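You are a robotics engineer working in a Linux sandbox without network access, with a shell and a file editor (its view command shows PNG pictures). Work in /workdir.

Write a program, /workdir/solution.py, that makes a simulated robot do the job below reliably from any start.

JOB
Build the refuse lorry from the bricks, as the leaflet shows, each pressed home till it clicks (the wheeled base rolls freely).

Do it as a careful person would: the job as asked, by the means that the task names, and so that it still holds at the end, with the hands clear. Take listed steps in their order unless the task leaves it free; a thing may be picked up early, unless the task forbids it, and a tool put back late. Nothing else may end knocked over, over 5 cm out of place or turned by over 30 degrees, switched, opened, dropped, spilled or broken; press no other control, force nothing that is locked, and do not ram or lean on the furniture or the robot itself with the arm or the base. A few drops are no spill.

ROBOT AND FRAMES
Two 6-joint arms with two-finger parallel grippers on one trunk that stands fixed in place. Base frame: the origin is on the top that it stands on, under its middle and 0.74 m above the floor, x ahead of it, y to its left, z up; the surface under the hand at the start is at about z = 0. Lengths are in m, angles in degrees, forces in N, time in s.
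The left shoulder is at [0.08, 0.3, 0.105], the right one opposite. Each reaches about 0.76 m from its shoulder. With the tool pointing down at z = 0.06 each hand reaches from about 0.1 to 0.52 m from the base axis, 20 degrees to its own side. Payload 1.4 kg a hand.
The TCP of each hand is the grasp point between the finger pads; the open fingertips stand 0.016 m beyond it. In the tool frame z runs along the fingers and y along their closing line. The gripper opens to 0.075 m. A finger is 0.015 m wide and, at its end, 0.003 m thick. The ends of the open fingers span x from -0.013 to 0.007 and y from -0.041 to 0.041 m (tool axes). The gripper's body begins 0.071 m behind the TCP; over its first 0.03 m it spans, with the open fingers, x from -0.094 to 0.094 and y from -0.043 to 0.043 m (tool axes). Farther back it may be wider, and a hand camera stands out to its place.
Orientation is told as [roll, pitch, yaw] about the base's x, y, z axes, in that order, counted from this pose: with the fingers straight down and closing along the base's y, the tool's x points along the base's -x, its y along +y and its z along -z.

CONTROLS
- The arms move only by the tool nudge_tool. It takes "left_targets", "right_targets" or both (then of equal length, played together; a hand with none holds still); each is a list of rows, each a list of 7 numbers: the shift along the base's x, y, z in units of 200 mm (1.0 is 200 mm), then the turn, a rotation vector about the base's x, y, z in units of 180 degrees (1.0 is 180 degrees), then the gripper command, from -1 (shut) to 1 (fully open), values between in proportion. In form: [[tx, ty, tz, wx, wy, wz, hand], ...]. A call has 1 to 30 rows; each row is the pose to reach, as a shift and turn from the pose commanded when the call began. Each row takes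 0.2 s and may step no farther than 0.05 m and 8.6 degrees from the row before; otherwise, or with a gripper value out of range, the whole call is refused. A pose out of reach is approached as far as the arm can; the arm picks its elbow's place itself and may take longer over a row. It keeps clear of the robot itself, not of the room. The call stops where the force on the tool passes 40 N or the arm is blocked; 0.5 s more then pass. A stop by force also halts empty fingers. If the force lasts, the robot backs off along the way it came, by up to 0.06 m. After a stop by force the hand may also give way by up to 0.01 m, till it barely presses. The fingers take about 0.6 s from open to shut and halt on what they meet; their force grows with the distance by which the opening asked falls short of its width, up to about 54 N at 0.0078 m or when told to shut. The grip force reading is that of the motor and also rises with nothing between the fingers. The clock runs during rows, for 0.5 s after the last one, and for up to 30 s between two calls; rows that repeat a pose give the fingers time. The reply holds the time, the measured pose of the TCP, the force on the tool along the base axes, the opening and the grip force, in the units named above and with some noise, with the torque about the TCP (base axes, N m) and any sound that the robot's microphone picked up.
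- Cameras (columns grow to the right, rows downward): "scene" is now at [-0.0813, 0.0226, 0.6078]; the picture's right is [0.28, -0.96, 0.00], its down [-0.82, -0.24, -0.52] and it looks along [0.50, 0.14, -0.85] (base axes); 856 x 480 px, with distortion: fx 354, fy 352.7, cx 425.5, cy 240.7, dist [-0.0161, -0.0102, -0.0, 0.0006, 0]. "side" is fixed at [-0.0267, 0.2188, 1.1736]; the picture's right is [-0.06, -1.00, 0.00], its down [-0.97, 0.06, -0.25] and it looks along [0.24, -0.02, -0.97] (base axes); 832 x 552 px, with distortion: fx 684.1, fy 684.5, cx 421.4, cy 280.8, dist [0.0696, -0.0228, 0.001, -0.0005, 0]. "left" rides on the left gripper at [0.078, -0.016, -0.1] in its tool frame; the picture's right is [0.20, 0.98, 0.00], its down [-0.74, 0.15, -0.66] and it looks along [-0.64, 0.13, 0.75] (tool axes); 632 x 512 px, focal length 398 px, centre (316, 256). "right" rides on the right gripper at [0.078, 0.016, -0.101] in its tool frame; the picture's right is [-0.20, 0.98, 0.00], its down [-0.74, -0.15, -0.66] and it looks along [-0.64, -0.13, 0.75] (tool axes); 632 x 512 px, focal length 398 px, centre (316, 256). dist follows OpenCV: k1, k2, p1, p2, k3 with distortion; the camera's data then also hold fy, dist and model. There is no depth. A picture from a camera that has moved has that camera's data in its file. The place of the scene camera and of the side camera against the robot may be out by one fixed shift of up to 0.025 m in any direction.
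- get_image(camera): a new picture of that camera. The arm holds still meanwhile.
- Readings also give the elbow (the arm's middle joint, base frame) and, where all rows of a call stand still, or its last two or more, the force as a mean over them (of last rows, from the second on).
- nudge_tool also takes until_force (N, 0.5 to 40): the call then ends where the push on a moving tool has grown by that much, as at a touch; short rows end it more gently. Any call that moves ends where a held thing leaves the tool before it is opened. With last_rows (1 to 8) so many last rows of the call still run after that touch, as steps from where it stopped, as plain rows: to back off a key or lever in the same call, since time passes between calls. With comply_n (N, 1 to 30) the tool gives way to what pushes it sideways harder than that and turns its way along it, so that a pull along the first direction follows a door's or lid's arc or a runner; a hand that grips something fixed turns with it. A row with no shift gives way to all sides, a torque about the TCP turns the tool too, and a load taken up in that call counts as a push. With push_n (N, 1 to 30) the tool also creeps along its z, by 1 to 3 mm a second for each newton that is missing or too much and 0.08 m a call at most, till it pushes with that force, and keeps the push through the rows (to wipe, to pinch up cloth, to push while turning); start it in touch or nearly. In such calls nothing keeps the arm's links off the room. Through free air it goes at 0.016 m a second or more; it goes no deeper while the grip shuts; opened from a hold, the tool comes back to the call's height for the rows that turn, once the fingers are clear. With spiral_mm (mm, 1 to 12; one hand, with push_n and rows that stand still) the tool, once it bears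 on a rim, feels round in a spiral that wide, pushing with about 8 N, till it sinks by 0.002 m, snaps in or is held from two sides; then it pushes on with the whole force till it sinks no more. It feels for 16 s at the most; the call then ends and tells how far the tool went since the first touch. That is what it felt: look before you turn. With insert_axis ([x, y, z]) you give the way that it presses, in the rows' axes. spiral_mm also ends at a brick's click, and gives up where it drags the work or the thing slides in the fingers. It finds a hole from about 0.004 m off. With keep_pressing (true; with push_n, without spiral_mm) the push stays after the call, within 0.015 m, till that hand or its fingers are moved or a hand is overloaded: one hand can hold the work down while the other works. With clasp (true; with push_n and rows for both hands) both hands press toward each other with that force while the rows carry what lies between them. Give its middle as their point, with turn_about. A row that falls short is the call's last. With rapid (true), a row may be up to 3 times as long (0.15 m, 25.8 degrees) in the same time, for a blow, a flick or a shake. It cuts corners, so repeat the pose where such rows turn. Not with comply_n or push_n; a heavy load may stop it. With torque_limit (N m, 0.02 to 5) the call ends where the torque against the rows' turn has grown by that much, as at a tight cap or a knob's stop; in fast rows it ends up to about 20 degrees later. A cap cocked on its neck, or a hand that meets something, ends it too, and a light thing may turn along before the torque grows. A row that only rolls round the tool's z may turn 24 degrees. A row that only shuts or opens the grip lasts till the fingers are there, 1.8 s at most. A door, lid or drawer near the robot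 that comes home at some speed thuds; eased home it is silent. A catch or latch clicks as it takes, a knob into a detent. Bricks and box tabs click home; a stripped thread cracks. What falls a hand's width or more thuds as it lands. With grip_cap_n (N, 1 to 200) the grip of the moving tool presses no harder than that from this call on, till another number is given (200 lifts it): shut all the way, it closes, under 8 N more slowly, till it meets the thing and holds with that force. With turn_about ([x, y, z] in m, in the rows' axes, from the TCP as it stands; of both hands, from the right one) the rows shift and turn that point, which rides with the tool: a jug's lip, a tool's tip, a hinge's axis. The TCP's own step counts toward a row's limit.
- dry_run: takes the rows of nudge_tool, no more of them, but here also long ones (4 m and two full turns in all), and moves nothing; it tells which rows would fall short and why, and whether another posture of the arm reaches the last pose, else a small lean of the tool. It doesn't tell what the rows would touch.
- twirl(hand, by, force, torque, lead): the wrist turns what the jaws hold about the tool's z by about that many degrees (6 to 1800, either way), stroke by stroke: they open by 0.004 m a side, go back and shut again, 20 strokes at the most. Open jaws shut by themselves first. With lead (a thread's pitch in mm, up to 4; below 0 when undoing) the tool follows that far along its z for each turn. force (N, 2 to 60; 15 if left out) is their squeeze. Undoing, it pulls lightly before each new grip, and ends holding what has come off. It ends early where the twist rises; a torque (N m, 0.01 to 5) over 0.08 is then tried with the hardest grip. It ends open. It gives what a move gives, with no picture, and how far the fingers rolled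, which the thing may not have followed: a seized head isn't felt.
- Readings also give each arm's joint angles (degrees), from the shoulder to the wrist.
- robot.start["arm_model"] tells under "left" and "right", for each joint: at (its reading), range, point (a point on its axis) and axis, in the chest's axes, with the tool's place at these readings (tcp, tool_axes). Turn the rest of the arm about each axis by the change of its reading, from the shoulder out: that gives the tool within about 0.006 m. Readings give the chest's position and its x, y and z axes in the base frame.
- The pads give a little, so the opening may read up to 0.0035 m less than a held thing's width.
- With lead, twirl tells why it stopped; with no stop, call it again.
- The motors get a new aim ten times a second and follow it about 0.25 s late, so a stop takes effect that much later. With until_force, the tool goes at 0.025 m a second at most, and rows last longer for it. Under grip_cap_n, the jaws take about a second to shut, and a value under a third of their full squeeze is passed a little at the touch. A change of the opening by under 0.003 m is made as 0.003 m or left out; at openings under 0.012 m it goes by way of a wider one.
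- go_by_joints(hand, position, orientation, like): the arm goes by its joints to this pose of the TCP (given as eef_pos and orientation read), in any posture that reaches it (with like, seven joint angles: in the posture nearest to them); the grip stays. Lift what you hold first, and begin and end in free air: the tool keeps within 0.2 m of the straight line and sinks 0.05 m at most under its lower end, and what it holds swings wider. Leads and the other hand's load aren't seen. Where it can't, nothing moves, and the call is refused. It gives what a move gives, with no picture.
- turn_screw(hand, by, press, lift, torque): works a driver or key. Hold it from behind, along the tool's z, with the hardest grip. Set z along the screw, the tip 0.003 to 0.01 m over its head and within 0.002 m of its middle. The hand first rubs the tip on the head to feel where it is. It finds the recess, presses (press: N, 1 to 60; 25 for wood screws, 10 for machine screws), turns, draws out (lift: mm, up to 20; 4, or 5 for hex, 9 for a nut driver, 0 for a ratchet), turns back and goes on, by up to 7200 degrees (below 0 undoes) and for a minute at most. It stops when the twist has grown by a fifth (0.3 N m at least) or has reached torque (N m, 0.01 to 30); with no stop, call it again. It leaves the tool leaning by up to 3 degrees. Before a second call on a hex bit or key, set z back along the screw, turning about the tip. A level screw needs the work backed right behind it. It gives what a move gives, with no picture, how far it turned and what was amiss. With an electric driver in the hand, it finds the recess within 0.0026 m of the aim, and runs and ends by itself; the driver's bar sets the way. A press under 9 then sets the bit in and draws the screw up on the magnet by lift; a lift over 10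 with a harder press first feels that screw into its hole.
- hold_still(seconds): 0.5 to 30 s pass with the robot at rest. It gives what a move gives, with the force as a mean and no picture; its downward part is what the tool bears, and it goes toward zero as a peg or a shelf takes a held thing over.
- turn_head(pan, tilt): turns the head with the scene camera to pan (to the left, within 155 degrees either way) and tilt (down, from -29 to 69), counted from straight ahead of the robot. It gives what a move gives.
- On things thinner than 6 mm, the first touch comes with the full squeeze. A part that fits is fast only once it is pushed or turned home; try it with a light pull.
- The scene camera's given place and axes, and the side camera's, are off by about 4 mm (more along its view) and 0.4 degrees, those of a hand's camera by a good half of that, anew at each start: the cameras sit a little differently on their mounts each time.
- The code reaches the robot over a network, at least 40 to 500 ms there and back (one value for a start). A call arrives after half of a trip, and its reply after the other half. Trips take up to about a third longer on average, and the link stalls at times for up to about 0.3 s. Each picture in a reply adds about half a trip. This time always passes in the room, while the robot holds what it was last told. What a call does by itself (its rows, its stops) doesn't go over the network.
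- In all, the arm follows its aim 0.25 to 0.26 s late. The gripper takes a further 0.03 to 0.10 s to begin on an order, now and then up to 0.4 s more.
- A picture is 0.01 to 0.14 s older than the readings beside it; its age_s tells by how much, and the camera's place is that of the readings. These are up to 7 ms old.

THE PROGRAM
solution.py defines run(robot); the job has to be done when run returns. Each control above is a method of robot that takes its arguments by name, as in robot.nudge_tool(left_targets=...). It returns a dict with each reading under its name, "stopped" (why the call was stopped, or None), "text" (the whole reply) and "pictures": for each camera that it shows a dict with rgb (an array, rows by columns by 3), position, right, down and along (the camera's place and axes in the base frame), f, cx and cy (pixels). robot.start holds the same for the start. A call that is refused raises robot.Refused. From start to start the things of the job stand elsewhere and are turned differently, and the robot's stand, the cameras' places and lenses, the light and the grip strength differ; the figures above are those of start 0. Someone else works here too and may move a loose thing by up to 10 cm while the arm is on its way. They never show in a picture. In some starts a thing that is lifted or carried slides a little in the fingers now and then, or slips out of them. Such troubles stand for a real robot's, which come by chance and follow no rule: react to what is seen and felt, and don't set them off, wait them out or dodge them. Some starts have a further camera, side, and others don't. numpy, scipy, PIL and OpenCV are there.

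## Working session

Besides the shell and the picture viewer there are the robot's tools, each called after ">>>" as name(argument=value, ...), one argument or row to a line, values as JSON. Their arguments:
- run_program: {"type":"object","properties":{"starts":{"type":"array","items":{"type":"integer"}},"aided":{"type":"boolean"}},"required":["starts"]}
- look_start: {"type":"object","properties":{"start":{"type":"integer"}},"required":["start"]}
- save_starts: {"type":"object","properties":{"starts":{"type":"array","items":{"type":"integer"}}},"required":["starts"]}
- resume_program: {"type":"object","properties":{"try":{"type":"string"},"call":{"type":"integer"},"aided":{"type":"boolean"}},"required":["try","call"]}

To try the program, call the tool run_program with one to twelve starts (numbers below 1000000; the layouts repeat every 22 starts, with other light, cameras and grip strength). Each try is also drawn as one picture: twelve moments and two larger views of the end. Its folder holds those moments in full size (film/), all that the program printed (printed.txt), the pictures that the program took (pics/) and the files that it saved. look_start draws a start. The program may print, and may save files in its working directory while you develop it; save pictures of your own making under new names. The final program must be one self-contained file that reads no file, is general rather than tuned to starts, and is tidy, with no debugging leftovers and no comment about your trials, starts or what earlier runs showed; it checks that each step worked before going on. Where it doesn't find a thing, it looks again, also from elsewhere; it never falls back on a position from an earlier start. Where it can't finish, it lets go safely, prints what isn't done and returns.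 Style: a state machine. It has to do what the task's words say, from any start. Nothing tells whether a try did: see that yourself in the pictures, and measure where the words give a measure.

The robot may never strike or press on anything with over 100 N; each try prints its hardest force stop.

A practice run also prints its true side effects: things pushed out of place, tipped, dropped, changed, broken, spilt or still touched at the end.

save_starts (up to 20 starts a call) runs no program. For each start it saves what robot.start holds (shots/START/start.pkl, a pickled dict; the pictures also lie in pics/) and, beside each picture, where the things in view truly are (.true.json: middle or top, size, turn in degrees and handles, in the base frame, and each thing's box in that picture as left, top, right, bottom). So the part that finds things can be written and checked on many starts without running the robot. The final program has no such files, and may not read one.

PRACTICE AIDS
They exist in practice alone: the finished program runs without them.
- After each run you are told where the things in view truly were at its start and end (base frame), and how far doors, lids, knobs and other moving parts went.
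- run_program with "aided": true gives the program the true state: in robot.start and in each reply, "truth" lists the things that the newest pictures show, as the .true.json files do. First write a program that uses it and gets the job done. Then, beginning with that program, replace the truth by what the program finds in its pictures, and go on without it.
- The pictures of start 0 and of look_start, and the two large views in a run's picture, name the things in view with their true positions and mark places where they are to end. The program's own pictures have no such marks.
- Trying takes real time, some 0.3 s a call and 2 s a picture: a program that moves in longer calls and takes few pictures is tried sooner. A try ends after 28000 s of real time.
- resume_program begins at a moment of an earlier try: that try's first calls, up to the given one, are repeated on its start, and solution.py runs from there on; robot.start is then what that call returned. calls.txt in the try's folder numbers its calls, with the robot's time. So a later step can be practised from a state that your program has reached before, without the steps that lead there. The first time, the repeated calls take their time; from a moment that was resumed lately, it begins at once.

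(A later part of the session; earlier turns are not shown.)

```bash
cd /workdir; cat dev/src/80_job.py
```

```text
# ---------------------------------------------------------------- the job, as a state machine

class Job:
    """Each state is a method that does one step, checks it and returns the next state."""

    HOVER = STUD + 5 * MM
    PROUD = 3.2 * MM
    TRIMS = np.array([(0, 0), (0, -0.8), (0, 0.8), (0.7, 0), (0, 0), (0, -1.5), (0, 1.5), (-0.6, 0)]) * MM
    PATIENCE = 25

    def __init__(self, robot):
        self.robot, self.world = robot, World()
        self.arms = [Arm(robot, side, self.world) for side in ("left", "right")]
        self.arms[0].other, self.arms[1].other = self.arms[::-1]
        self.scouts, self.planner, self.lorry, self.errand = None, None, None, None
        self.to_do = list(LEAFLET)
        self.site_ready = False
        self.setbacks = self.errands = self.presses = 0
        self.stoop, self.let_go_at = 0.0, None

    def run(self):
        state = self.view_room
        while state is not None:
            try:
                state = state()
            except Exception as trouble:
                print(f"{state.__name__}: {trouble}")
                note(*([] if isinstance(trouble, Trouble) else [__import__("traceback").format_exc()]))
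                self.setbacks += 1
                state = self.recover if self.setbacks < self.PATIENCE else self.give_up
        for slot in self.to_do:
            print(f"Not done: step {slot.step}, {slot.kind.name}.")

    # Getting to know the table.

    def view_room(self):
        for arm in self.arms:
            arm.follow(joint_path([arm.q, tucked(arm.q[0]), PARKED]))
        views = []
        for pan in (-35, 5, 45):
            self.robot.turn_head(pan=pan + 9 * (self.setbacks % 4), tilt=52 - 4 * (self.setbacks % 3))
            views.append(View(self.robot.get_image(camera="scene")["pictures"]["scene"]))
        world = self.world
        world.room = Room(views, [arm.foot for arm in self.arms])
        bare = np.any([view.sample(~grown(~view.colours["table"], 2), world.cells) for view in views], axis=0)
        world.unseen = np.where(bare, 0.15, 1.0) * world.room.is_open(world.cells, 8 * MM)
        self.scouts = [Scout(arm) for arm in self.arms]
        return self.search

    def search(self):
        for _ in range(60):
            if not self.world.missing():
                return self.study_base if self.planner is None else self.decide
            if self.world.room.doubt > Room.SURE and len(self.world.things) > 14:
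                self.world.room.register(self.world.things)
            (gain, q), (other_gain, other_q) = (scout.best() for scout in self.scouts)
            if other_gain > 4 * gain:
                self.scouts.reverse()
                gain, q = other_gain, other_q
            if gain < 0.3:
                self.world.doubt(np.zeros(3), 2.0)
                continue
            try:
                self.scouts[0].visit(q)
            except Trouble as trouble:
                note(f"search: {trouble}")
                self.scouts[0].arm.settle()
        raise Trouble("not found: " + ", ".join(kind.name for kind in self.world.missing()))

    def study_base(self):
        """The arm nearer to the base builds; it looks at the base from all sides to learn its own errors."""
        self.lorry = next(thing for thing in self.world.things if thing.kind is BASE)
        self.world.base_found = True
        arm = min(self.arms, key=lambda arm: np.linalg.norm(self.lorry.middle() - arm.foot))
        self.planner = Planner(self.world, arm)
        self.world.room.register(self.world.things)
        arm.other.park()
        for angles in ((0, -10, 0), (-50, -25, 15), (-95, -8, -15), (40, -30, -15), (95, -8, 15)):
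            q = arm.vantage(self.lorry.middle() + DECK * UP, *angles)
            if q is not None:
                arm.travel(q)
                self.world.survey(arm.look())
        return self.decide

    # Deciding what comes next.

    def decide(self):
        planner, self.errand, self.world.wary = self.planner, None, World.WARY
        if not self.to_do:
            return self.finish
        if self.world.missing():
            return self.search
        self.errands += 1
        if self.errands > 2 * self.PATIENCE:
            return self.give_up
        if self.lorry.shape is BASE.shape and abs(planner.facing(self.lorry.spot())) > np.pi / 2:
            self.lorry.put(self.lorry.place() @ flat(0, 0, np.pi), Thing.LOOSE / 10)
        if self.site_ready and not (abs(planner.facing(self.lorry.spot())) < 35 * DEG
                                    and planner.serves(self.lorry.spot(), self.to_do[:1], -5 * MM)):
            self.site_ready, planner.site = False, None
        if not self.site_ready:
            return self.prepare_site
        planner.site = self.lorry.spot()
        self.errand = planner.fetch(self.to_do[0].kind)
        return self.reach

    def prepare_site(self):
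        planner = self.planner
        if planner.site is None:
            planner.site = planner.choose_site(self.lorry, self.to_do)
        for thing in planner.in_the_way(planner.site):
            self.errand = planner.first_errand([thing], (planner.put_aside,))
            if self.errand is not None:
                return self.reach
        miss = flat_terms(inv(planner.site) @ self.lorry.spot())
        if np.hypot(*miss[:2]) < 15 * MM and abs(miss[2]) < 10 * DEG:
            self.site_ready = True
            return self.decide
        self.errand = planner.shift_lorry(self.lorry, planner.site)
        if self.errand is None:
            planner.site = None
            raise Trouble("the lorry can't be brought to its site")
        return self.reach

    # Taking a thing and putting it down.

    def hover_pose(self):
        arm, thing, grasp = self.errand.arm, self.errand.thing, self.errand.grasp
        hover = arm.hover_for(thing.spot() @ grasp.tool, rise_over(thing, grasp), arm.balls(grasp.opening),
                              arm.obstacles(1 * MM, [thing]))
        if hover is None:
            raise Trouble(f"the way to the {thing.kind.name} is no longer free")
        return hover

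    def confirm(self, arm, thing):
        """Looks again to make sure that the thing is still there, and tells how far off it was."""
        before = thing.middle()
        self.world.survey(arm.look())
        if thing not in self.world.things or thing.last_seen != self.world.looks:
            self.world.forget(thing)
            raise Trouble(f"the {thing.kind.name} is not where it was")
        return np.linalg.norm(thing.middle() - before)

    def reach(self):
        arm, thing, grasp = self.errand.arm, self.errand.thing, self.errand.grasp
        arm.other.park()
        arm.ask_gap(grasp.opening)
        hover = self.hover_pose()
        self.errand.aim = thing.spot() @ grasp.tool
        arm.travel(arm.readings(hover), arm.line(hover, shift(z=-4 * MM) @ self.errand.aim, 0.015))
        if self.confirm(arm, thing) > 15 * MM:
            return self.decide
        return self.descend if grasp.width else self.drag

    def drag(self):
        """Presses the shut fingers lightly on the thing, a little behind its middle, and draws it along the table."""
        arm, thing, grasp, spot = self.errand.arm, self.errand.thing, self.errand.grasp, self.errand.spot
        way = spot[:3, 3] - thing.middle()
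        self.planner.failures.append((arm.side, self.errand.aim))
        start = shift(*unit(way) * -3 * MM) @ thing.spot() @ grasp.tool
        end = shift(*way) @ start
        path = arm.line(arm.tool(), start, 0.008)
        arm.follow(path)
        note("touch", show(inv(start) @ arm.tool()), arm.force)
        arm.follow(path[-1:] * 4 + arm.line(start, end, 0.005), press=3.0)
        note("dragged", show(inv(end) @ arm.tool()), arm.force)
        thing.put(shift(*way) @ thing.place(), Thing.LOOSE / 3)
        arm.rise(50 * MM)
        note("off by", self.confirm(arm, thing))
        return self.decide

    def descend(self):
        """Stops just over the thing for a last look and a trim, then puts the fingers down beside it."""
        arm, thing, grasp = self.errand.arm, self.errand.thing, self.errand.grasp
        hover, goal = self.hover_pose(), thing.spot() @ grasp.tool
        back = (hover - goal)[:3, 3] / rise_over(thing, grasp)
        poised = shift(*back * (thing.top() + 6 * MM - grasp.tips))
        arm.glide(poised @ goal, 0.008)
        if self.confirm(arm, thing) > 8 * MM:
            arm.glide(hover)
            return self.decide
        goal = thing.spot() @ grasp.tool
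        note("poised", show(inv(poised @ goal) @ arm.tool()))
        for _ in range(3):
            aside = log6(inv(poised @ goal) @ arm.tool())[1]
            if abs(aside) < 1.5 * MM:
                break
            arm.flick(arm.correction(arm.tool(), arm.tool() @ shift(y=-aside))[1:])
        bent = (arm.q - arm.readings(poised @ goal)) * [1, 0, 0, 0, 1, 1]
        note("trimmed", show(inv(poised @ goal) @ arm.tool()))
        low = shift(z=-3 * MM if grasp.tips < 3 * MM else 0) @ goal
        arm.follow([q + bent for q in arm.line(poised @ goal, low, 0.005)])
        note("down", show(inv(goal) @ arm.tool()), arm.force)
        if (arm.tool() - goal)[2, 3] > (2.2 * MM if grasp.tips < 3 * MM else 5 * MM):
            raise Trouble(f"the fingers did not get down beside the {thing.kind.name}")
        return self.grip

    def grip(self):
        arm, thing, grasp = self.errand.arm, self.errand.thing, self.errand.grasp
        hover = self.hover_pose()
        arm.set_gap(0)
        if abs(arm.gap + 1.5 * MM - grasp.width) > 2.5 * MM:
            raise Trouble(f"the fingers closed to {arm.gap / MM:.0f} mm on the {thing.kind.name}")
        self.errand.aim = None
        arm.load = Load(thing, inv(arm.tool()) @ thing.place())
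        arm.load.seat[1, 3] = 0
        self.world.things.remove(thing)
        arm.glide(hover, 0.012)
        fit = arm.look().load
        note("held", arm.gap, round(fit.score, 2), show(grasp.tool @ arm.load.seat @ inv(thing.rest)))
        if fit.score < 0.45:
            raise Trouble(f"the {thing.kind.name} does not show in the hand")
        return self.bring if self.errand.spot is None else self.put_down

    def put_down(self):
        arm, thing, grasp, spot = self.errand.arm, self.errand.thing, self.errand.grasp, self.errand.spot

        def way():
            goal = self.planner.put_pose(arm, arm.load, grasp, spot)
            hover = arm.hover_for(goal, rise_over(thing, grasp), arm.balls(grasp.opening), arm.obstacles(3 * MM))
            if hover is None:
                raise Trouble(f"there is no room for the {thing.kind.name}")
            return goal, hover

        goal, hover = way()
        self.errand.aim = goal
        arm.travel(arm.readings(hover), arm.line(hover, shift(z=-4 * MM) @ goal, 0.015))
        self.world.survey(arm.look())
        goal, hover = way()
        near = between(goal, hover, 0.25)
        arm.follow(arm.line(arm.tool(), near, 0.012) + arm.line(near, shift(z=-2.5 * MM) @ goal, 0.004))
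        note("put", show(inv(goal) @ arm.tool()), arm.force)
        place, arm.load = arm.tool() @ arm.load.seat, None
        if grasp.rest is thing.rest:
            thing.put(place, Thing.LOOSE / 10)
            self.world.things.append(thing)
        else:
            self.world.doubt(place[:3, 3], 0.06)
        arm.set_gap(grasp.opening)
        arm.glide(hover)
        self.world.survey(arm.look())
        return self.decide

    # Building a part in.

    def slot_goal(self):
        return self.to_do[0].pose_for(self.errand.arm.load.seat)

    def clear_height(self):
        return self.lorry.top() + 14 * MM - self.to_do[0].pose[2, 3]

    def tool_at(self, height):
        arm = self.errand.arm
        return arm.eased(self.lorry.place() @ shift(z=height) @ self.slot_goal() @ inv(arm.load.seat))

    def sight_both(self, roam=2 * MM, strain=0.0):
        """The pose of the part in the hand, in the lorry's frame, from one picture of both."""
        arm, world, lorry = self.errand.arm, self.world, self.lorry
        view = arm.look(lorry)
        fit = world.find(view, lorry, roam, strain, 0.7 * DEG)
        if roam > 5 * MM:
            fit = world.off_by_a_stud(view, lorry.shape, fit)
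        self.scores = round(fit.score, 2), round(view.load.score, 2), round(view.load.share, 2)
        self.others = [((inv(world.find(view, lorry, roam, strain, s * DEG).seen) @ view.load.seen - inv(fit.seen) @ view.load.seen)[1, 3] / MM).round(2) for s in (0, 3)]
        if fit.score < (0.55 if roam > 5 * MM else 0.45):
            world.forget(lorry)
            raise Trouble(f"the lorry is not where it was {self.scores}")
        if not strain:
            world.estimate.loosen(lorry.index, Thing.LOOSE / 50)
            world.absorb(view, lorry, fit)
        return inv(fit.seen) @ view.load.seen

    def bring(self):
        """Brings the part over its slot, clear above the lorry."""
        arm = self.errand.arm
        if self.world.lost_lorry is not None:
            raise Trouble("the lorry has gone from its place")
        for attempt in range(4):
            if not arm.load.sits_well():
                raise Trouble(f"the {self.to_do[0].kind.name} sits badly in the fingers")
            goal = arm.readings(self.tool_at(self.clear_height()))
            if attempt == 0:
                arm.travel(goal)
            elif abs(goal - arm.readings(arm.tool()))[0] > 0.45 * DEG:
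                arm.follow(joint_path([arm.q, goal]) + [goal])
            else:
                break
            self.sight_both(12 * MM)
            note("  over", (arm.readings(self.tool_at(self.clear_height())) - arm.readings(arm.tool())) / DEG, self.scores)
        return self.lower

    def lower(self):
        """Comes down to just over the studs without swinging, the wrist bent a little to keep clear of a neighbour."""
        arm, slot = self.errand.arm, self.to_do[0]
        height = (inv(self.lorry.place()) @ arm.tool() @ arm.load.seat)[2, 3] - slot.pose[2, 3]
        end = self.tool_at(self.HOVER)
        path = [np.r_[arm.q[0], q[1:]] for q in arm.line(self.tool_at(min(height, self.clear_height())), end, 0.007)]
        aside = shift(*self.lorry.place()[:3, :3] @ slot.open_side() * 4 * MM)
        bend = arm.correction(arm.calibration.tool(path[-1], arm.slack) @ arm.load.seat, aside @ end @ arm.load.seat, path[-1])
        arm.follow([q + np.r_[0, 0, 0, bend[1:]] for q in path[:1] * 3 + path])
        arm.settle()
        return self.align

    def align(self):
        """Steers the part by sight till the shoulder alone will bring it down on its studs."""
        arm, slot = self.errand.arm, self.to_do[0]
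        outward, across = self.TRIMS[self.presses % len(self.TRIMS)]
        trim = slot.open_side() * 0.25 * MM + [outward * (np.sign(slot.pose[0, 3]) or 1), across, STUD]
        goal, levers = shift(*trim) @ self.slot_goal(), np.array([0.25, 0.18, 0.044])
        for attempt in range(22):
            relative = self.sight_both()
            change = arm.correction(self.lorry.place() @ relative, self.lorry.place() @ goal)
            miss = np.abs(change[1:] * levers)
            note("  align", change[1:] * levers / MM, "h", round((relative - goal)[2, 3] / MM, 1), show(shift(*-goal[:3, 3]) @ relative @ inv(pose(goal[:3, :3])))[3:5], self.scores, self.others)
            if (relative - goal)[2, 3] < 1.2 * MM:
                arm.lift_a_little(3 * MM)
            elif miss.max() > (0.25 + 0.012 * attempt) * MM:
                arm.flick(change[1:] * (miss > 0.2 * MM))
            else:
                self.stoop = change[0]
                return self.press
        return self.start_over

    def press(self):
        """Sets the part on its studs by the shoulder alone, then leans on it harder and harder till it clicks."""
        arm, slot, goal = self.errand.arm, self.to_do[0], self.slot_goal()
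        self.presses += 1
        arm.clicked = False
        q = arm.q + [0, self.stoop + 1.1 * DEG, 0, 0, 0, 0]
        arm.send([arm.q, (arm.q + q) / 2, q] + [q + [0, 0.7 * DEG, 0, 0, 0, 0]] * 4)
        touch = arm.q
        note("  touch", show(shift(*-goal[:3, 3]) @ self.sight_both(strain=0.3 * MM) @ inv(pose(goal[:3, :3]))), arm.force, self.others, (arm.q - q) / DEG)
        point = apply(self.lorry.place(), goal[:3, 3] + slot.camera_side * slot.over_axle * 4.5 * MM)
        try:
            for forces in ((4, 6, 8, 8, 8, 8, 14, 20, 20, 20), (24, 28, 28, 28), (32, 35, 35, 35, 35)):
                if not arm.clicked:
                    arm.send([arm.leaning(q, force, point) for force in forces])
                    note("  lean", forces[-1], arm.clicked, arm.force, (arm.q - touch) / DEG)
        except Trouble:
            arm.settle()
        arm.send([q, arm.q])
        relative = self.sight_both(strain=1 * MM)
        note("  hard", show(shift(*-goal[:3, 3]) @ relative @ inv(pose(goal[:3, :3]))), arm.clicked, self.scores)
        if arm.clicked:
            return self.release
        seated = arm.q
        arm.lift_a_little(6 * MM)
        if (self.sight_both(strain=3 * MM) - relative)[2, 3] < 1.5 * MM:
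            note("  came along")
            arm.follow([seated] * 3)
            return self.release
        return self.align if self.presses % 4 else self.start_over

    def start_over(self):
        """Takes the part back up, where it is in full view, for a fresh approach or a fresh grip."""
        arm = self.errand.arm
        arm.glide(self.tool_at(self.clear_height()))
        arm.load.reference = None
        self.setbacks += 1
        if self.setbacks % 2 == 0:
            raise Trouble(f"the {self.to_do[0].kind.name} will not go home")
        return self.bring

    def release(self):
        arm = self.errand.arm
        self.let_go_at = inv(self.lorry.place()) @ arm.tool()
        arm.load = None
        arm.set_gap(self.errand.grasp.opening)
        arm.rise(max(self.lorry.top() + TIP + 16 * MM - arm.tool()[2, 3], 35 * MM))
        return self.inspect

    def inspect(self):
        """Looks from the side at the part just built in: is it home, or does it stand proud?"""
        arm, slot, world, lorry = self.errand.arm, self.to_do[0], self.world, self.lorry
        shape, lorry.shape = lorry.shape, lorry.shape.joined(slot.kind.shape, slot.pose)
        point = apply(lorry.place(), slot.pose[:3, 3] * [0.6, 0, 1] + slot.kind.height * UP)
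        stances = (arm.vantage(point, twist, pitch) for twist in (0, 30, -30) for pitch in (-20, -28, -12))
        q = next((q for q in stances if q is not None), None)
        if q is not None:
            arm.travel(q)
        view = arm.look()
        fit = world.find(view, lorry, 8 * MM)
        whole, lorry.shape = lorry.shape, shape
        snug = np.diag(np.square([0.3 * MM] * 3 + [0.3 * DEG] * 3))
        fit = view.fit(shape, fit.seen, fit.seen, snug * 9, [s.moved(fit.seen @ slot.pose) for s in slot.kind.shape.solids])
        screens = [solid.moved(fit.seen @ shift(y=0.0)) for solid in shape.solids]
        places = [fit.seen @ shift(z=height) @ slot.pose for height in (0, self.PROUD, STUD)]
        fits = [view.fit(slot.kind.shape, place, place, snug, screens, (2, 2)) for place in places]
        note("  inspect", round(fit.score, 2), [round(f.score, 2) for f in fits], fits[0].count, q is not None)
        if max(fits[1].score, fits[2].score) > fits[0].score:
            print("stands proud")
        lorry.shape = whole
        world.stock[slot.kind] -= 1
        self.to_do.pop(0)
        self.setbacks = self.errands = self.presses = 0
        print(f"Step {slot.step}: the {slot.kind.name} is home.")
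        world.estimate.loosen(lorry.index, Thing.LOOSE / 10)
        world.survey(view)
        return self.decide

    # Setbacks and the end.

    def recover(self):
        """Gets the hand clear; a thing that it still holds is put down, one that fell is looked for."""
        if self.errand is None:
            return self.view_room if self.scouts is None else self.search
        arm, thing, grasp = self.errand.arm, self.errand.thing, self.errand.grasp
        if self.errand.aim is not None:
            self.planner.failures.append((arm.side, self.errand.aim))
        arm.settle()
        if arm.load is not None and abs(arm.gap - grasp.width) > 6 * MM:
            print(f"The {thing.kind.name} has fallen.")
            thing.put(arm.tool() @ arm.load.seat, Thing.LOOSE)
            self.world.forget(thing)
            self.world.fallen[thing.kind] += 1
            arm.load = None
        if arm.load is None:
            arm.set_gap(grasp.opening)
        if arm.clearance(arm.q, arm.balls(), arm.obstacles(15 * MM)) < -5 * MM:
            arm.rise(max(self.lorry.top() + 14 * MM, 55 * MM) - arm.lowest(arm.tool(), arm.balls()))
        self.world.survey(arm.look())
        if arm.load is None:
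            return self.decide
        self.errand.spot = self.planner.spot_for(arm, arm.load, grasp, False)
        if self.errand.spot is None:
            raise Trouble(f"there is nowhere to put the {thing.kind.name}")
        return self.put_down

    def finish(self):
        for arm in self.arms:
            arm.park()
        return None

    def give_up(self):
        """Sets down what a hand still holds and gets both hands clear, as far as each step can be made."""
        for arm in self.arms:
            for step in (arm.settle, arm.set_down, arm.park):
                try:
                    step()
                except Exception as trouble:
                    print(f"give_up: {trouble}")
        return None


def run(robot):
    Job(robot).run()
```

```bash
cd /workdir; cat dev/src/46_world.py dev/src/30_vision.py
```

```text
# ---------------------------------------------------------------- the things on the table

class Thing:
    """A part, or the lorry, that rests on the table; rest is its pose over its spot there."""

    LOOSE = np.array([30 * MM, 30 * MM, 20 * DEG])

    def __init__(self, estimate, kind, place, rest=np.eye(4)):
        self.estimate, self.kind, self.shape, self.rest = estimate, kind, kind.shape, rest
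        self.last_seen = 0
        self.put(place, self.LOOSE)

    def spot(self):
        return flat(*self.estimate.mean[self.index])

    def place(self):
        return self.spot() @ self.rest

    def middle(self):
        return self.spot()[:3, 3]

    def lean(self):
        return np.arccos(np.clip(self.rest[2, 2], -1, 1))

    def upright(self):
        return self.lean() < 5 * DEG

    def top(self):
        return apply(self.rest, self.shape.corners())[:, 2].max()

    def put(self, place, spread):
        """Notes that the thing now lies about at this place."""
        self.anchor = flat_terms(place @ inv(self.rest))
        self.index = self.estimate.add(self.anchor, np.diag(np.square(spread)))

    def slopes(self):
        """How its three numbers move it in its own frame."""
        S = np.zeros((6, 3))
        S[:2, :2], S[5, 2] = rz(-self.estimate.mean[self.index[2]])[:2, :2], 1
        return adjoint(inv(self.rest)) @ S

    def bulk(self, spot=None):
        groups = [self.shape.corners()]
        if self.kind is BASE:
            groups = [BASE.shape.corners(), groups[0][np.abs(groups[0][:, 1]) < BASE.width / 2]]
        return [box_round(corners).moved(self.place() if spot is None else spot @ self.rest) for corners in groups]


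def freedom(rest, roam):
    """The covariance, in its own frame, of a thing that may have slid by about roam and turned to match."""
    A = adjoint(inv(rest))
    return A @ np.diag(np.square([roam, roam, 0, 0, 0, roam / 0.06])) @ A.T


class World:
    """What is known of the table: where the things are, and which spots still need a look."""

    RANGE, GOOD = 0.37, 0.6
    WARY = 12 * MM

    def __init__(self):
        self.estimate, self.things, self.room, self.looks = Filter(), [], None, 0
        self.stock = Counter([BASE] + [slot.kind for slot in LEAFLET])
        self.base_found, self.lost_lorry, self.fallen = False, None, Counter()
        self.wary = self.WARY
        xs, ys = np.arange(-0.2, 0.85, 0.015), np.arange(-1.05, 1.05, 0.015)
        self.cells = np.array([(x, y, 0.0) for x in xs for y in ys])
        self.unseen = np.zeros(len(self.cells))

    def foretell(self, view, thing):
        """A thing's pose in the camera's frame, the unknowns that it hangs on, their slopes, and its noise."""
        view.camera = view.calibration.tool(view.q, view.slack) @ view.calibration.mount()
        seen = inv(view.camera) @ thing.place()
        slopes, noise = view.calibration.effects(view.q, view.slack, seen)
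        # The swing's slope is taken at a fixed point, or the filter would think it can tell the swing's offset.
        lever = thing.anchor - view.calibration.stated_foot
        slopes[:, 0] = thing.slopes() @ [lever[1], -lever[0], -1]
        return seen, np.r_[view.calibration.index, thing.index], np.c_[slopes, thing.slopes()], noise

    def screens(self, view, thing):
        return [solid.moved(inv(view.camera)) for other in self.things
                if other is not thing and np.linalg.norm(other.middle() - thing.middle()) < 0.15
                for solid in other.bulk()]

    def find(self, view, thing, roam=5 * MM, strain=0.0, sway=0.0):
        """Fits a known thing near where it is thought to be.

        Strain allows for an arm that bends under load, and sway for a turn about the thing's length.
        """
        seen, index, slopes, noise = self.foretell(view, thing)
        spread = self.estimate.spread(index, slopes) + noise + freedom(thing.rest, roam)
        spread += np.diag(np.square([strain] * 3 + [strain / 0.12] * 3))
        spread[3, 3] += sway ** 2
        screens = self.screens(view, thing)
        reach = 2 * np.sqrt(np.trace(spread[:3, :3])) * view.focal / seen[2, 3]
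        count = int(np.sqrt(np.trace(spread[3:, 3:])) / (3 * DEG))
        turns = [inv(thing.rest) @ flat(0, 0, i * 5 * DEG) @ thing.rest for i in range(-count, count + 1)]
        _, start = max((view.slide(thing.shape, seen @ turn, reach, screens) for turn in turns), key=lambda s: s[0])
        return view.fit(thing.shape, start, seen, spread, screens)

    def off_by_a_stud(self, view, shape, fit, screens=()):
        """Rows of studs look alike: tries the fits one stud away, and goes on while one is better."""
        loose = np.diag(np.square([3 * MM] * 3 + [1 * DEG] * 3))
        for _ in range(3):
            starts = [fit.seen @ shift(x * PITCH, y * PITCH) for x, y in ((1, 0), (-1, 0), (0, 1), (0, -1))]
            rival = max((view.fit(shape, start, start, loose, screens, (3, 2)) for start in starts), key=lambda f: f.score)
            if rival.score <= fit.score:
                break
            fit = rival
        return fit

    def absorb(self, view, thing, fit):
        """Learns from a sight. One that is out of line is put down to the thing having moved, then to the arm."""
        for attempt in range(5):
            seen, index, slopes, noise = self.foretell(view, thing)
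            spread = self.estimate.spread(index, slopes) + noise * 4 ** max(attempt - 1, 0)
            deviation = np.linalg.solve(fit.information + np.linalg.inv(spread), fit.pull(seen))
            if deviation @ np.linalg.solve(spread, deviation) < 30:
                break
            if attempt == 0:
                thing.put(view.camera @ fit.seen, Thing.LOOSE)
            elif fit.score > 0.75 and fit.count > 150:
                self.estimate.loosen(view.calibration.index, Calibration.DRIFT * 15)
        self.estimate.update(index, slopes, spread, fit.information, fit.pull(seen))
        self.foretell(view, thing)
        thing.last_seen = self.looks

    def survey(self, view):
        """Brings the map up to date with a picture from a hand's camera."""
        self.looks += 1
        self.estimate.loosen(view.calibration.index, Calibration.DRIFT)
        explained = np.zeros((view.height, view.width), bool)
        for thing in sorted(self.things, key=lambda thing: np.linalg.norm(thing.middle() - view.camera[:3, 3])):
            explained |= self.revisit(view, thing)
        pixels = np.dstack(np.meshgrid(np.arange(2, view.width, 4), np.arange(2, view.height, 4)))
        ground = view.on_level(pixels)
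        near = np.linalg.norm(ground - view.camera[:3, 3], axis=2) < self.RANGE + 0.1
        usable = (near & self.room.is_open(ground, 2 * MM)).repeat(4, 0).repeat(4, 1)[:view.height, :view.width]
        usable &= view.unscreened
        colours = ("green", "orange", "blue", "yellow", "plain")
        for blob in self.blobs(view, np.any([view.colours[colour] for colour in colours], axis=0) & usable & ~explained):
            explained |= self.recapture(view, blob, usable & ~explained)
        for colour in colours:
            for blob in self.blobs(view, view.colours[colour] & usable & ~explained):
                explained |= self.recognise(view, blob, colour, usable & ~explained)
        self.drop_surplus()
        looked = view.sample(view.unscreened, self.cells) & (
            np.linalg.norm(self.cells - view.camera[:3, 3], axis=1) < self.RANGE)
        settled = view.sample(explained | ~grown(~view.colours["table"] & ~explained, 2), self.cells)
        self.unseen[looked] *= np.where(settled[looked], 0.0, 0.5)

    def revisit(self, view, thing):
        """Confirms a known thing, or forgets it if its place is bare. Returns the pixels that it explains."""
        seen = self.foretell(view, thing)[0]
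        if seen[2, 3] < 0.05:
            return False
        mask = view.silhouette(apply(seen, thing.shape.corners()))
        shown = mask & view.unscreened
        if shown.sum() < 100 or np.linalg.norm(seen[:3, 3]) > self.RANGE:
            return grown(mask, 8)
        fit = self.find(view, thing)
        if thing.kind is BASE and fit.share > 0.6:
            fit = self.off_by_a_stud(view, thing.shape, fit, self.screens(view, thing))
        if fit.score > self.GOOD - 0.05 * (thing.kind is BASE) and fit.share > 0.45:
            self.absorb(view, thing, fit)
            return grown(view.silhouette(apply(fit.seen, thing.shape.corners())), 4)
        whole = shown.sum() > 0.6 * cv2.contourArea(view.outline(apply(seen, thing.shape.corners())))
        if not whole or thing.kind is BASE and fit.score > 0.42:
            return grown(mask, 4)
        thing.last_seen = -1
        if thing.kind is BASE or view.colours["table"][shown].mean() > 0.7:
            self.forget(thing)
        return False

    def recapture(self, view, blob, usable):
        """Takes the lost lorry back into the map if a blob of all colours shows it. Returns its pixels."""
        lorry = self.lost_lorry
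        if lorry is None or blob.sum() < 4000:
            return False
        fit = self.guess(view, blob, usable, lorry.shape, np.eye(4), lorry.anchor[2] + np.arange(-88, 89, 4) * DEG, 2)
        fit = self.off_by_a_stud(view, lorry.shape, fit)
        if fit.score < self.GOOD - 0.05 or fit.share < 0.35:
            return False
        lorry.put(view.camera @ fit.seen, Thing.LOOSE)
        self.absorb(view, lorry, fit)
        self.things = [thing for thing in self.things if lorry.bulk()[0].distance(thing.middle() + 3 * MM * UP) > 0]
        self.things.append(lorry)
        self.lost_lorry = None
        return grown(view.silhouette(apply(fit.seen, lorry.shape.corners())), 4)

    def forget(self, thing):
        if thing in self.things:
            self.things.remove(thing)
        if thing.kind is BASE and self.base_found:
            self.lost_lorry = thing
        self.doubt(thing.middle(), 0.14)

    def floor(self):
        """The height above which a hand is clear of whatever is not in the map."""
        return 50 * MM if self.lost_lorry is None else self.lost_lorry.top() + 14 * MM

    def doubt(self, point, radius):
        near = np.linalg.norm((self.cells - point)[:, :2], axis=1) < radius
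        self.unseen[near & self.room.is_open(self.cells, 8 * MM)] = 1.0

    @staticmethod
    def blobs(view, mask):
        mask = cv2.morphologyEx(mask.astype(np.uint8), cv2.MORPH_CLOSE, np.ones((5, 5)))
        count, labels, stats, middles = cv2.connectedComponentsWithStats(
            cv2.morphologyEx(mask, cv2.MORPH_OPEN, np.ones((5, 5))))
        for label in range(1, count):
            distance = np.linalg.norm(view.on_level(middles[label]) - view.camera[:3, 3])
            if distance < World.RANGE and stats[label, cv2.CC_STAT_AREA] * (distance / view.focal) ** 2 > 3e-4:
                yield labels == label

    def recognise(self, view, blob, colour, usable):
        """Tries each kind of that colour on a blob and takes the best into the map. Returns its pixels."""
        colour = view.shade(blob) if colour == "plain" else colour
        kinds = [kind for kind in KINDS if kind.colour == colour and self.stock[kind] and not (kind is BASE and self.base_found)]
        guesses = [(self.guess(view, blob, usable, kind.shape, rest, kind.turns(rest)), kind, rest)
                   for kind in kinds for rest in [np.eye(4)] + (kind.tumbles() if self.fallen[kind] else [])]
        if not guesses:
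            return False
        fit, kind, rest = max(guesses, key=lambda guess: guess[0].evidence())
        if kind is BASE:
            fit = self.off_by_a_stud(view, kind.shape, fit)
        if fit.score < (self.GOOD + 0.05 if fit.share > 0.75 else 0.8) or fit.share < (0.75 if kind is BASE else 0.55):
            return False
        thing = Thing(self.estimate, kind, view.camera @ fit.seen, rest)
        self.absorb(view, thing, fit)
        self.things = [other for other in self.things
                       if other.kind is BASE or np.linalg.norm(other.middle() - thing.middle()) > 0.025]
        self.things.append(thing)
        return grown(view.silhouette(apply(fit.seen, kind.shape.corners())), 4)

    def guess(self, view, blob, usable, shape, rest, turns, effort=1):
        """The best fit of a shape to a blob, starting from the turns and places at which their outlines agree."""
        corners = shape.corners()
        corners = corners[ConvexHull(corners).vertices]
        level = apply(rest, corners)[:, 2].max() / 2
        blob, usable = (mask[::4, ::4].astype(np.uint8) for mask in (blob, usable))

        def drawn(seen):
            return cv2.fillConvexPoly(np.zeros_like(blob), view.outline(apply(seen, corners)), 1, shift=2) & usable

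        def middle(mask):
            moments = cv2.moments(mask)
            return view.on_level(4 * np.array([moments["m10"], moments["m01"]]) / moments["m00"], level)

        def overlap(seen):
            mask = drawn(seen)
            return np.count_nonzero(mask & blob) / np.count_nonzero(mask | blob)

        poses, target = [], middle(blob)
        for turn in turns:
            seen = inv(view.camera) @ flat(*target[:2], turn) @ rest
            for _ in range(3 * effort):
                mask = drawn(seen)
                if mask.any():
                    seen = inv(view.camera) @ shift(*target - middle(mask)) @ view.camera @ seen
            poses.append(seen)
        overlaps = np.array([overlap(seen) for seen in poses])
        chosen = [poses[i] for i in np.argsort(-overlaps)[:12 * effort] if overlaps[i] > max(0.45, overlaps.max() - 0.12)]
        starts = sorted(((*view.slide(shape, seen, 12 * effort ** 2), seen) for seen in chosen), key=lambda s: -s[0])
        fits = [Fit(poses[0])]
        for _, start, seen in starts[:3 * effort]:
            slopes, noise = view.calibration.effects(view.q, view.slack, seen)
            spread = self.estimate.spread(view.calibration.index, slopes) + noise + freedom(rest, 20 * MM)
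            fits.append(view.fit(shape, start, seen, spread))
        return max((fit for fit in fits if fit.count == 0 or overlap(fit.seen) > 0.5), key=Fit.evidence)

    def drop_surplus(self):
        """Where a kind is in the map too often, one has been moved: the one seen longest ago goes."""
        for kind in KINDS:
            found = sorted((thing for thing in self.things if thing.kind is kind), key=lambda thing: -thing.last_seen)
            for thing in found[self.stock[kind]:]:
                self.things.remove(thing)

    def missing(self):
        return [kind for kind in KINDS if sum(thing.kind is kind for thing in self.things) < self.stock[kind]]


# ---------------------------------------------------------------- fitting shapes to pictures

class Fit:
    """A shape's pose in a camera's frame, what the picture tells of it, and how well the edges agree."""

    def __init__(self, seen, information=np.zeros((6, 6)), tension=np.zeros(6), score=0.0, count=0, share=0.0):
        self.seen, self.information, self.tension = seen, information, tension
        self.score, self.count, self.share = score, count, share

    def evidence(self):
        return self.count * (self.score - 0.5)

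    def pull(self, expected):
        """The picture's own measure of the way from an expected pose, times the information."""
        return self.tension + self.information @ log6(inv(expected) @ self.seen)


def camera_pose(picture):
    u, _, v = np.linalg.svd(np.c_[picture["right"], picture["down"], picture["along"]])
    return pose(u @ v, picture["position"])


def grown(mask, pixels):
    return cv2.dilate(mask.astype(np.uint8), np.ones((2 * pixels + 1,) * 2)) > 0


class View:
    """One picture, free of distortion, with the means to tell its colours and fit shapes to its edges."""

    MARGIN = 100

    def __init__(self, picture):
        self.focal = picture["f"]
        self.centre = np.array([picture["cx"], picture["cy"]]) - 0.5
        self.rgb = np.ascontiguousarray(picture["rgb"])
        self.height, self.width = self.rgb.shape[:2]
        if picture.get("dist") is not None:
            ideal = np.array([[self.focal, 0, self.centre[0]], [0, self.focal, self.centre[1]], [0, 0, 1]])
            real = ideal.copy()
            real[1, 1] = picture.get("fy", self.focal)
            self.rgb = cv2.undistort(self.rgb, real, np.array(picture["dist"], float), None, ideal)
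        self.camera = camera_pose(picture)
        self.smooth = cv2.GaussianBlur(self.rgb.astype(np.float32), (0, 0), 0.7) + 25
        self.last_row = self.height - 4
        self.screens = []

    def project(self, points):
        return points[..., :2] / np.maximum(points[..., 2:], 1e-3) * self.focal + self.centre

    def rays(self, pixels):
        pixels = np.asarray(pixels, float)
        return np.concatenate([(pixels - self.centre) / self.focal, np.ones_like(pixels[..., :1])], -1)

    def on_level(self, pixels, z=0.0):
        rays = self.rays(pixels) @ self.camera[:3, :3].T
        return self.camera[:3, 3] + rays * (z - self.camera[2, 3]) / np.minimum(rays[..., 2:], -1e-3)

    def sample(self, image, points, camera=None):
        """The image's values where it shows these points of the room; 0 for points out of view."""
        pixels = self.project(apply(inv(self.camera if camera is None else camera), points))
        inside = (pixels >= 0).all(-1) & (pixels < [self.width - 1, self.last_row]).all(-1)
        pixels = np.round(pixels * inside[..., None]).astype(int)
        return image[pixels[..., 1], pixels[..., 0]] * inside

    def outline(self, points):
        return cv2.convexHull(np.clip(self.project(points), -2000, 2000).round().astype(np.int32))

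    def silhouette(self, points):
        """The mask of the hull of some points in the camera's frame."""
        mask = np.zeros((self.height, self.width), np.uint8)
        return cv2.fillConvexPoly(mask, self.outline(points), 1) > 0

    @cached_property
    def colours(self):
        """A mask for each colour, told by how it differs from the pale green of the table."""
        red, green, blue = cv2.split(np.log(cv2.GaussianBlur(self.smooth, (0, 0), 0.8) - 17))
        traits = [green - (red + blue) / 2, red - blue, red - green, (red + green + blue) / 3]
        likely = ((traits[0] > 0.05) & (traits[0] < 0.2) & (traits[3] > 4.2))[::4, ::4]
        usual = [np.median(trait[::4, ::4][likely]) for trait in traits] if likely.sum() > 200 else [0.1, 0, -0.1, 5]
        tint, warmth, redness, light = (trait - np.float32(value) for trait, value in zip(traits, usual))
        warm, cold = warmth > 0.6, (warmth < -0.5) & (warmth < redness - 0.3)
        orange = warm & (redness - 0.1 > 0.24 * warmth)
        verdant = (tint > 0.25) & ~warm & ~cold
        plain = ((tint < -0.032) | (light < -1.1)) & ~grown(warm | cold | verdant, 2)
        return {"orange": orange, "yellow": warm & ~orange, "blue": cold, "green": verdant, "plain": plain,
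                "black": plain & (light < -1.65),
                "table": (tint > -0.05) & (tint < 0.15) & (np.abs(warmth) < 0.3) & (light > -1.1)}

    def shade(self, mask):
        """Dark or pale. Glare can make a black part's top look white, but never its sides and hollows."""
        return "dark" if self.colours["black"][mask].mean() > 0.03 else "pale"

    @cached_property
    def unscreened(self):
        """The mask of what the hand, and what it holds, leave open."""
        hidden = np.zeros((self.height, self.width), bool)
        hidden[self.last_row:] = True
        for solid in self.screens:
            hidden |= self.silhouette(solid.corners)
        return ~grown(hidden, 14)

    def visible(self, shape, seen, screens=()):
        """The samples of a shape that nothing screens, and how many face the camera in all."""
        eye = inv(seen)[:3, 3]
        index = np.arange(len(shape.points))
        for solid in shape.solids:
            index = index[~solid.hides(shape.points[index], eye, -0.15 * MM)]
        if shape.studs:
            index = index[~behind_studs(shape.points[index], np.array(shape.studs), eye)]
        facing = len(index)
        pixels = self.project(apply(seen, shape.points[index]))
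        index = index[(pixels > 3).all(1) & (pixels < [self.width - 4, self.last_row]).all(1)]
        for solid in list(self.screens) + list(screens):
            index = index[~solid.hides(apply(seen, shape.points[index]), np.zeros(3), 1 * MM)]
        return index, facing

    def edges_near(self, shape, index, seen, reach):
        """For each sample: its point, the edge's normal, the way to the nearest edge, and its strength."""
        points = apply(seen, shape.points[index])
        pixels = self.project(points)
        along = unit(self.project(points + shape.tangents[index] @ seen[:3, :3].T * 1e-4) - pixels)
        normals = np.c_[-along[:, 1], along[:, 0]]
        brighter = self.project(points + shape.brighter[index] @ seen[:3, :3].T * 1e-4) - pixels
        sign = np.sign((brighter * normals).sum(1))[:, None]
        steps = np.arange(-reach - 1, reach + 1.01, 0.5)
        grid = (pixels[:, None] + steps[None, :, None] * normals[:, None]).astype(np.float32)
        profile = cv2.remap(self.smooth, grid[..., 0], grid[..., 1], cv2.INTER_CUBIC, borderMode=cv2.BORDER_REPLICATE)
        profile /= profile.mean(1, keepdims=True)
        change, steps = profile[:, 2:] - profile[:, :-2], steps[1:-1]
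        slope = np.where(sign != 0, np.maximum(change.sum(2) * sign / 3 ** 0.5, 0), np.linalg.norm(change, axis=2))
        peaks = (slope[:, 1:-1] >= slope[:, :-2]) & (slope[:, 1:-1] > slope[:, 2:])
        merit = peaks * np.sqrt(slope[:, 1:-1]) * np.exp(-(steps[1:-1] / reach) ** 2)
        best, row = merit.argmax(1) + 1, np.arange(len(index))
        before, top, after = slope[row, best - 1], slope[row, best], slope[row, best + 1]
        strength = (merit.max(1) > 0) * top ** 2 / (top ** 2 + 0.05 ** 2)
        offset = steps[best] + 0.25 * (before - after) / np.minimum(before - 2 * top + after, -1e-6)
        return points, normals, np.where(strength > 0, offset, 0), strength

    def fit(self, shape, seen, expected, spread, screens=(), reaches=(5, 4, 3, 2, 2)):
        """Pulls a shape from a first pose on to the picture's edges, given an expected pose and its covariance."""
        weight = np.linalg.inv(spread)
        for turn, reach in enumerate(reaches):
            if turn in (0, len(reaches) - 2):
                index, facing = self.visible(shape, seen, screens)
                if len(index) < 25:
                    return Fit(seen)
            points, normals, offset, strength = self.edges_near(shape, index, seen, reach)
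            pull = np.c_[normals, -(normals * points[:, :2]).sum(1) / points[:, 2]] * self.focal / points[:, 2:]
            pull = pull @ seen[:3, :3]
            J = np.c_[pull, np.cross(shape.points[index], pull)]
            step, home = np.zeros(6), log6(inv(seen) @ expected)
            for _ in range(3):
                trust = 0.25 * strength / (1 + ((offset - J @ step) / (0.25 * reach)) ** 2)
                information = J.T @ (J * trust[:, None])
                step = np.linalg.solve(information + weight, J.T @ (trust * offset) + weight @ home)
            seen = seen @ exp6(step)
        score = np.mean(strength * np.exp(-((offset - J @ step) / 1.2) ** 2))
        return Fit(seen, information, weight @ (step - home), score, len(index), len(index) / facing)

    @cached_property
    def edge_maps(self):
        """Edge strength in eight directions, at half size and with a blank margin."""
        tone = np.log(self.smooth)
        gx, gy = cv2.Sobel(tone, -1, 1, 0) / 8, cv2.Sobel(tone, -1, 0, 1) / 8
        xx, xy, yy = (np.einsum("ijk,ijk->ij", a, b) for a, b in ((gx, gx), (gx, gy), (gy, gy)))
        scale = 1 / (xx + yy + 0.04 ** 2)
        cos, sin, total = (xx - yy) * scale, 2 * xy * scale, (xx + yy) * scale
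        maps = []
        for a in np.arange(8, dtype=np.float32) * np.float32(np.pi / 4):
            strength = np.maximum(cos * np.cos(a) + sin * np.sin(a) - 0.3 * total, 0) / 0.7
            strength = cv2.dilate(strength, np.ones((3, 3)))
            maps.append(np.pad(cv2.resize(strength, None, fx=0.5, fy=0.5, interpolation=cv2.INTER_AREA), self.MARGIN))
        return np.array(maps, np.float32)

    def slide(self, shape, seen, reach, screens=()):
        """Slides a shape across the picture, up to reach pixels, to where it covers most edges."""
        radius = int(min(reach, 180) / 2)
        index, _ = self.visible(shape, seen, screens)
        if len(index) < 25:
            return 0.0, seen
        index = index[np.linspace(0, len(index) - 1, min(300, len(index))).astype(int)]
        points = apply(seen, shape.points[index])
        pixels = self.project(points)
        along = self.project(points + shape.tangents[index] @ seen[:3, :3].T * 1e-4) - pixels
        bins = np.round(np.arctan2(along[:, 0], -along[:, 1]) / (np.pi / 8)).astype(int) % 8
        size = 2 * radius + 1
        votes = np.zeros((size, size), np.float32)
        for b, (u, v) in zip(bins, np.round((pixels - 0.5) / 2).astype(int) + self.MARGIN - radius):
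            votes += self.edge_maps[b, v:v + size, u:u + size]
        v, u = np.unravel_index(votes.argmax(), votes.shape)
        middle = pixels.mean(0)
        old, new = unit(self.rays(middle)), unit(self.rays(middle + 2 * np.array([u - radius, v - radius])))
        return votes.max() / len(index), exp6(np.r_[0, 0, 0, np.cross(old, new)]) @ seen


def behind_studs(points, tops, eye):
    """Which points the studs with these tops hide from the eye."""
    rays = eye - points
    rise = np.maximum(rays[:, 2:], 1e-6)
    low = np.maximum((tops[:, 2] - STUD - points[:, 2:]) / rise, 0)
    high = (tops[:, 2] - points[:, 2:]) / rise
    gap = tops[None, :, :2] - points[:, None, :2]
    nearest = (gap * rays[:, None, :2]).sum(2) / ((rays[:, :2] ** 2).sum(1, keepdims=True) + 1e-12)
    miss = gap - np.clip(nearest, low, np.maximum(high, low))[..., None] * rays[:, None, :2]
    return (((miss ** 2).sum(2) < STUD_OUTER ** 2) & (high * rise > 0.3 * MM)).any(1)
```

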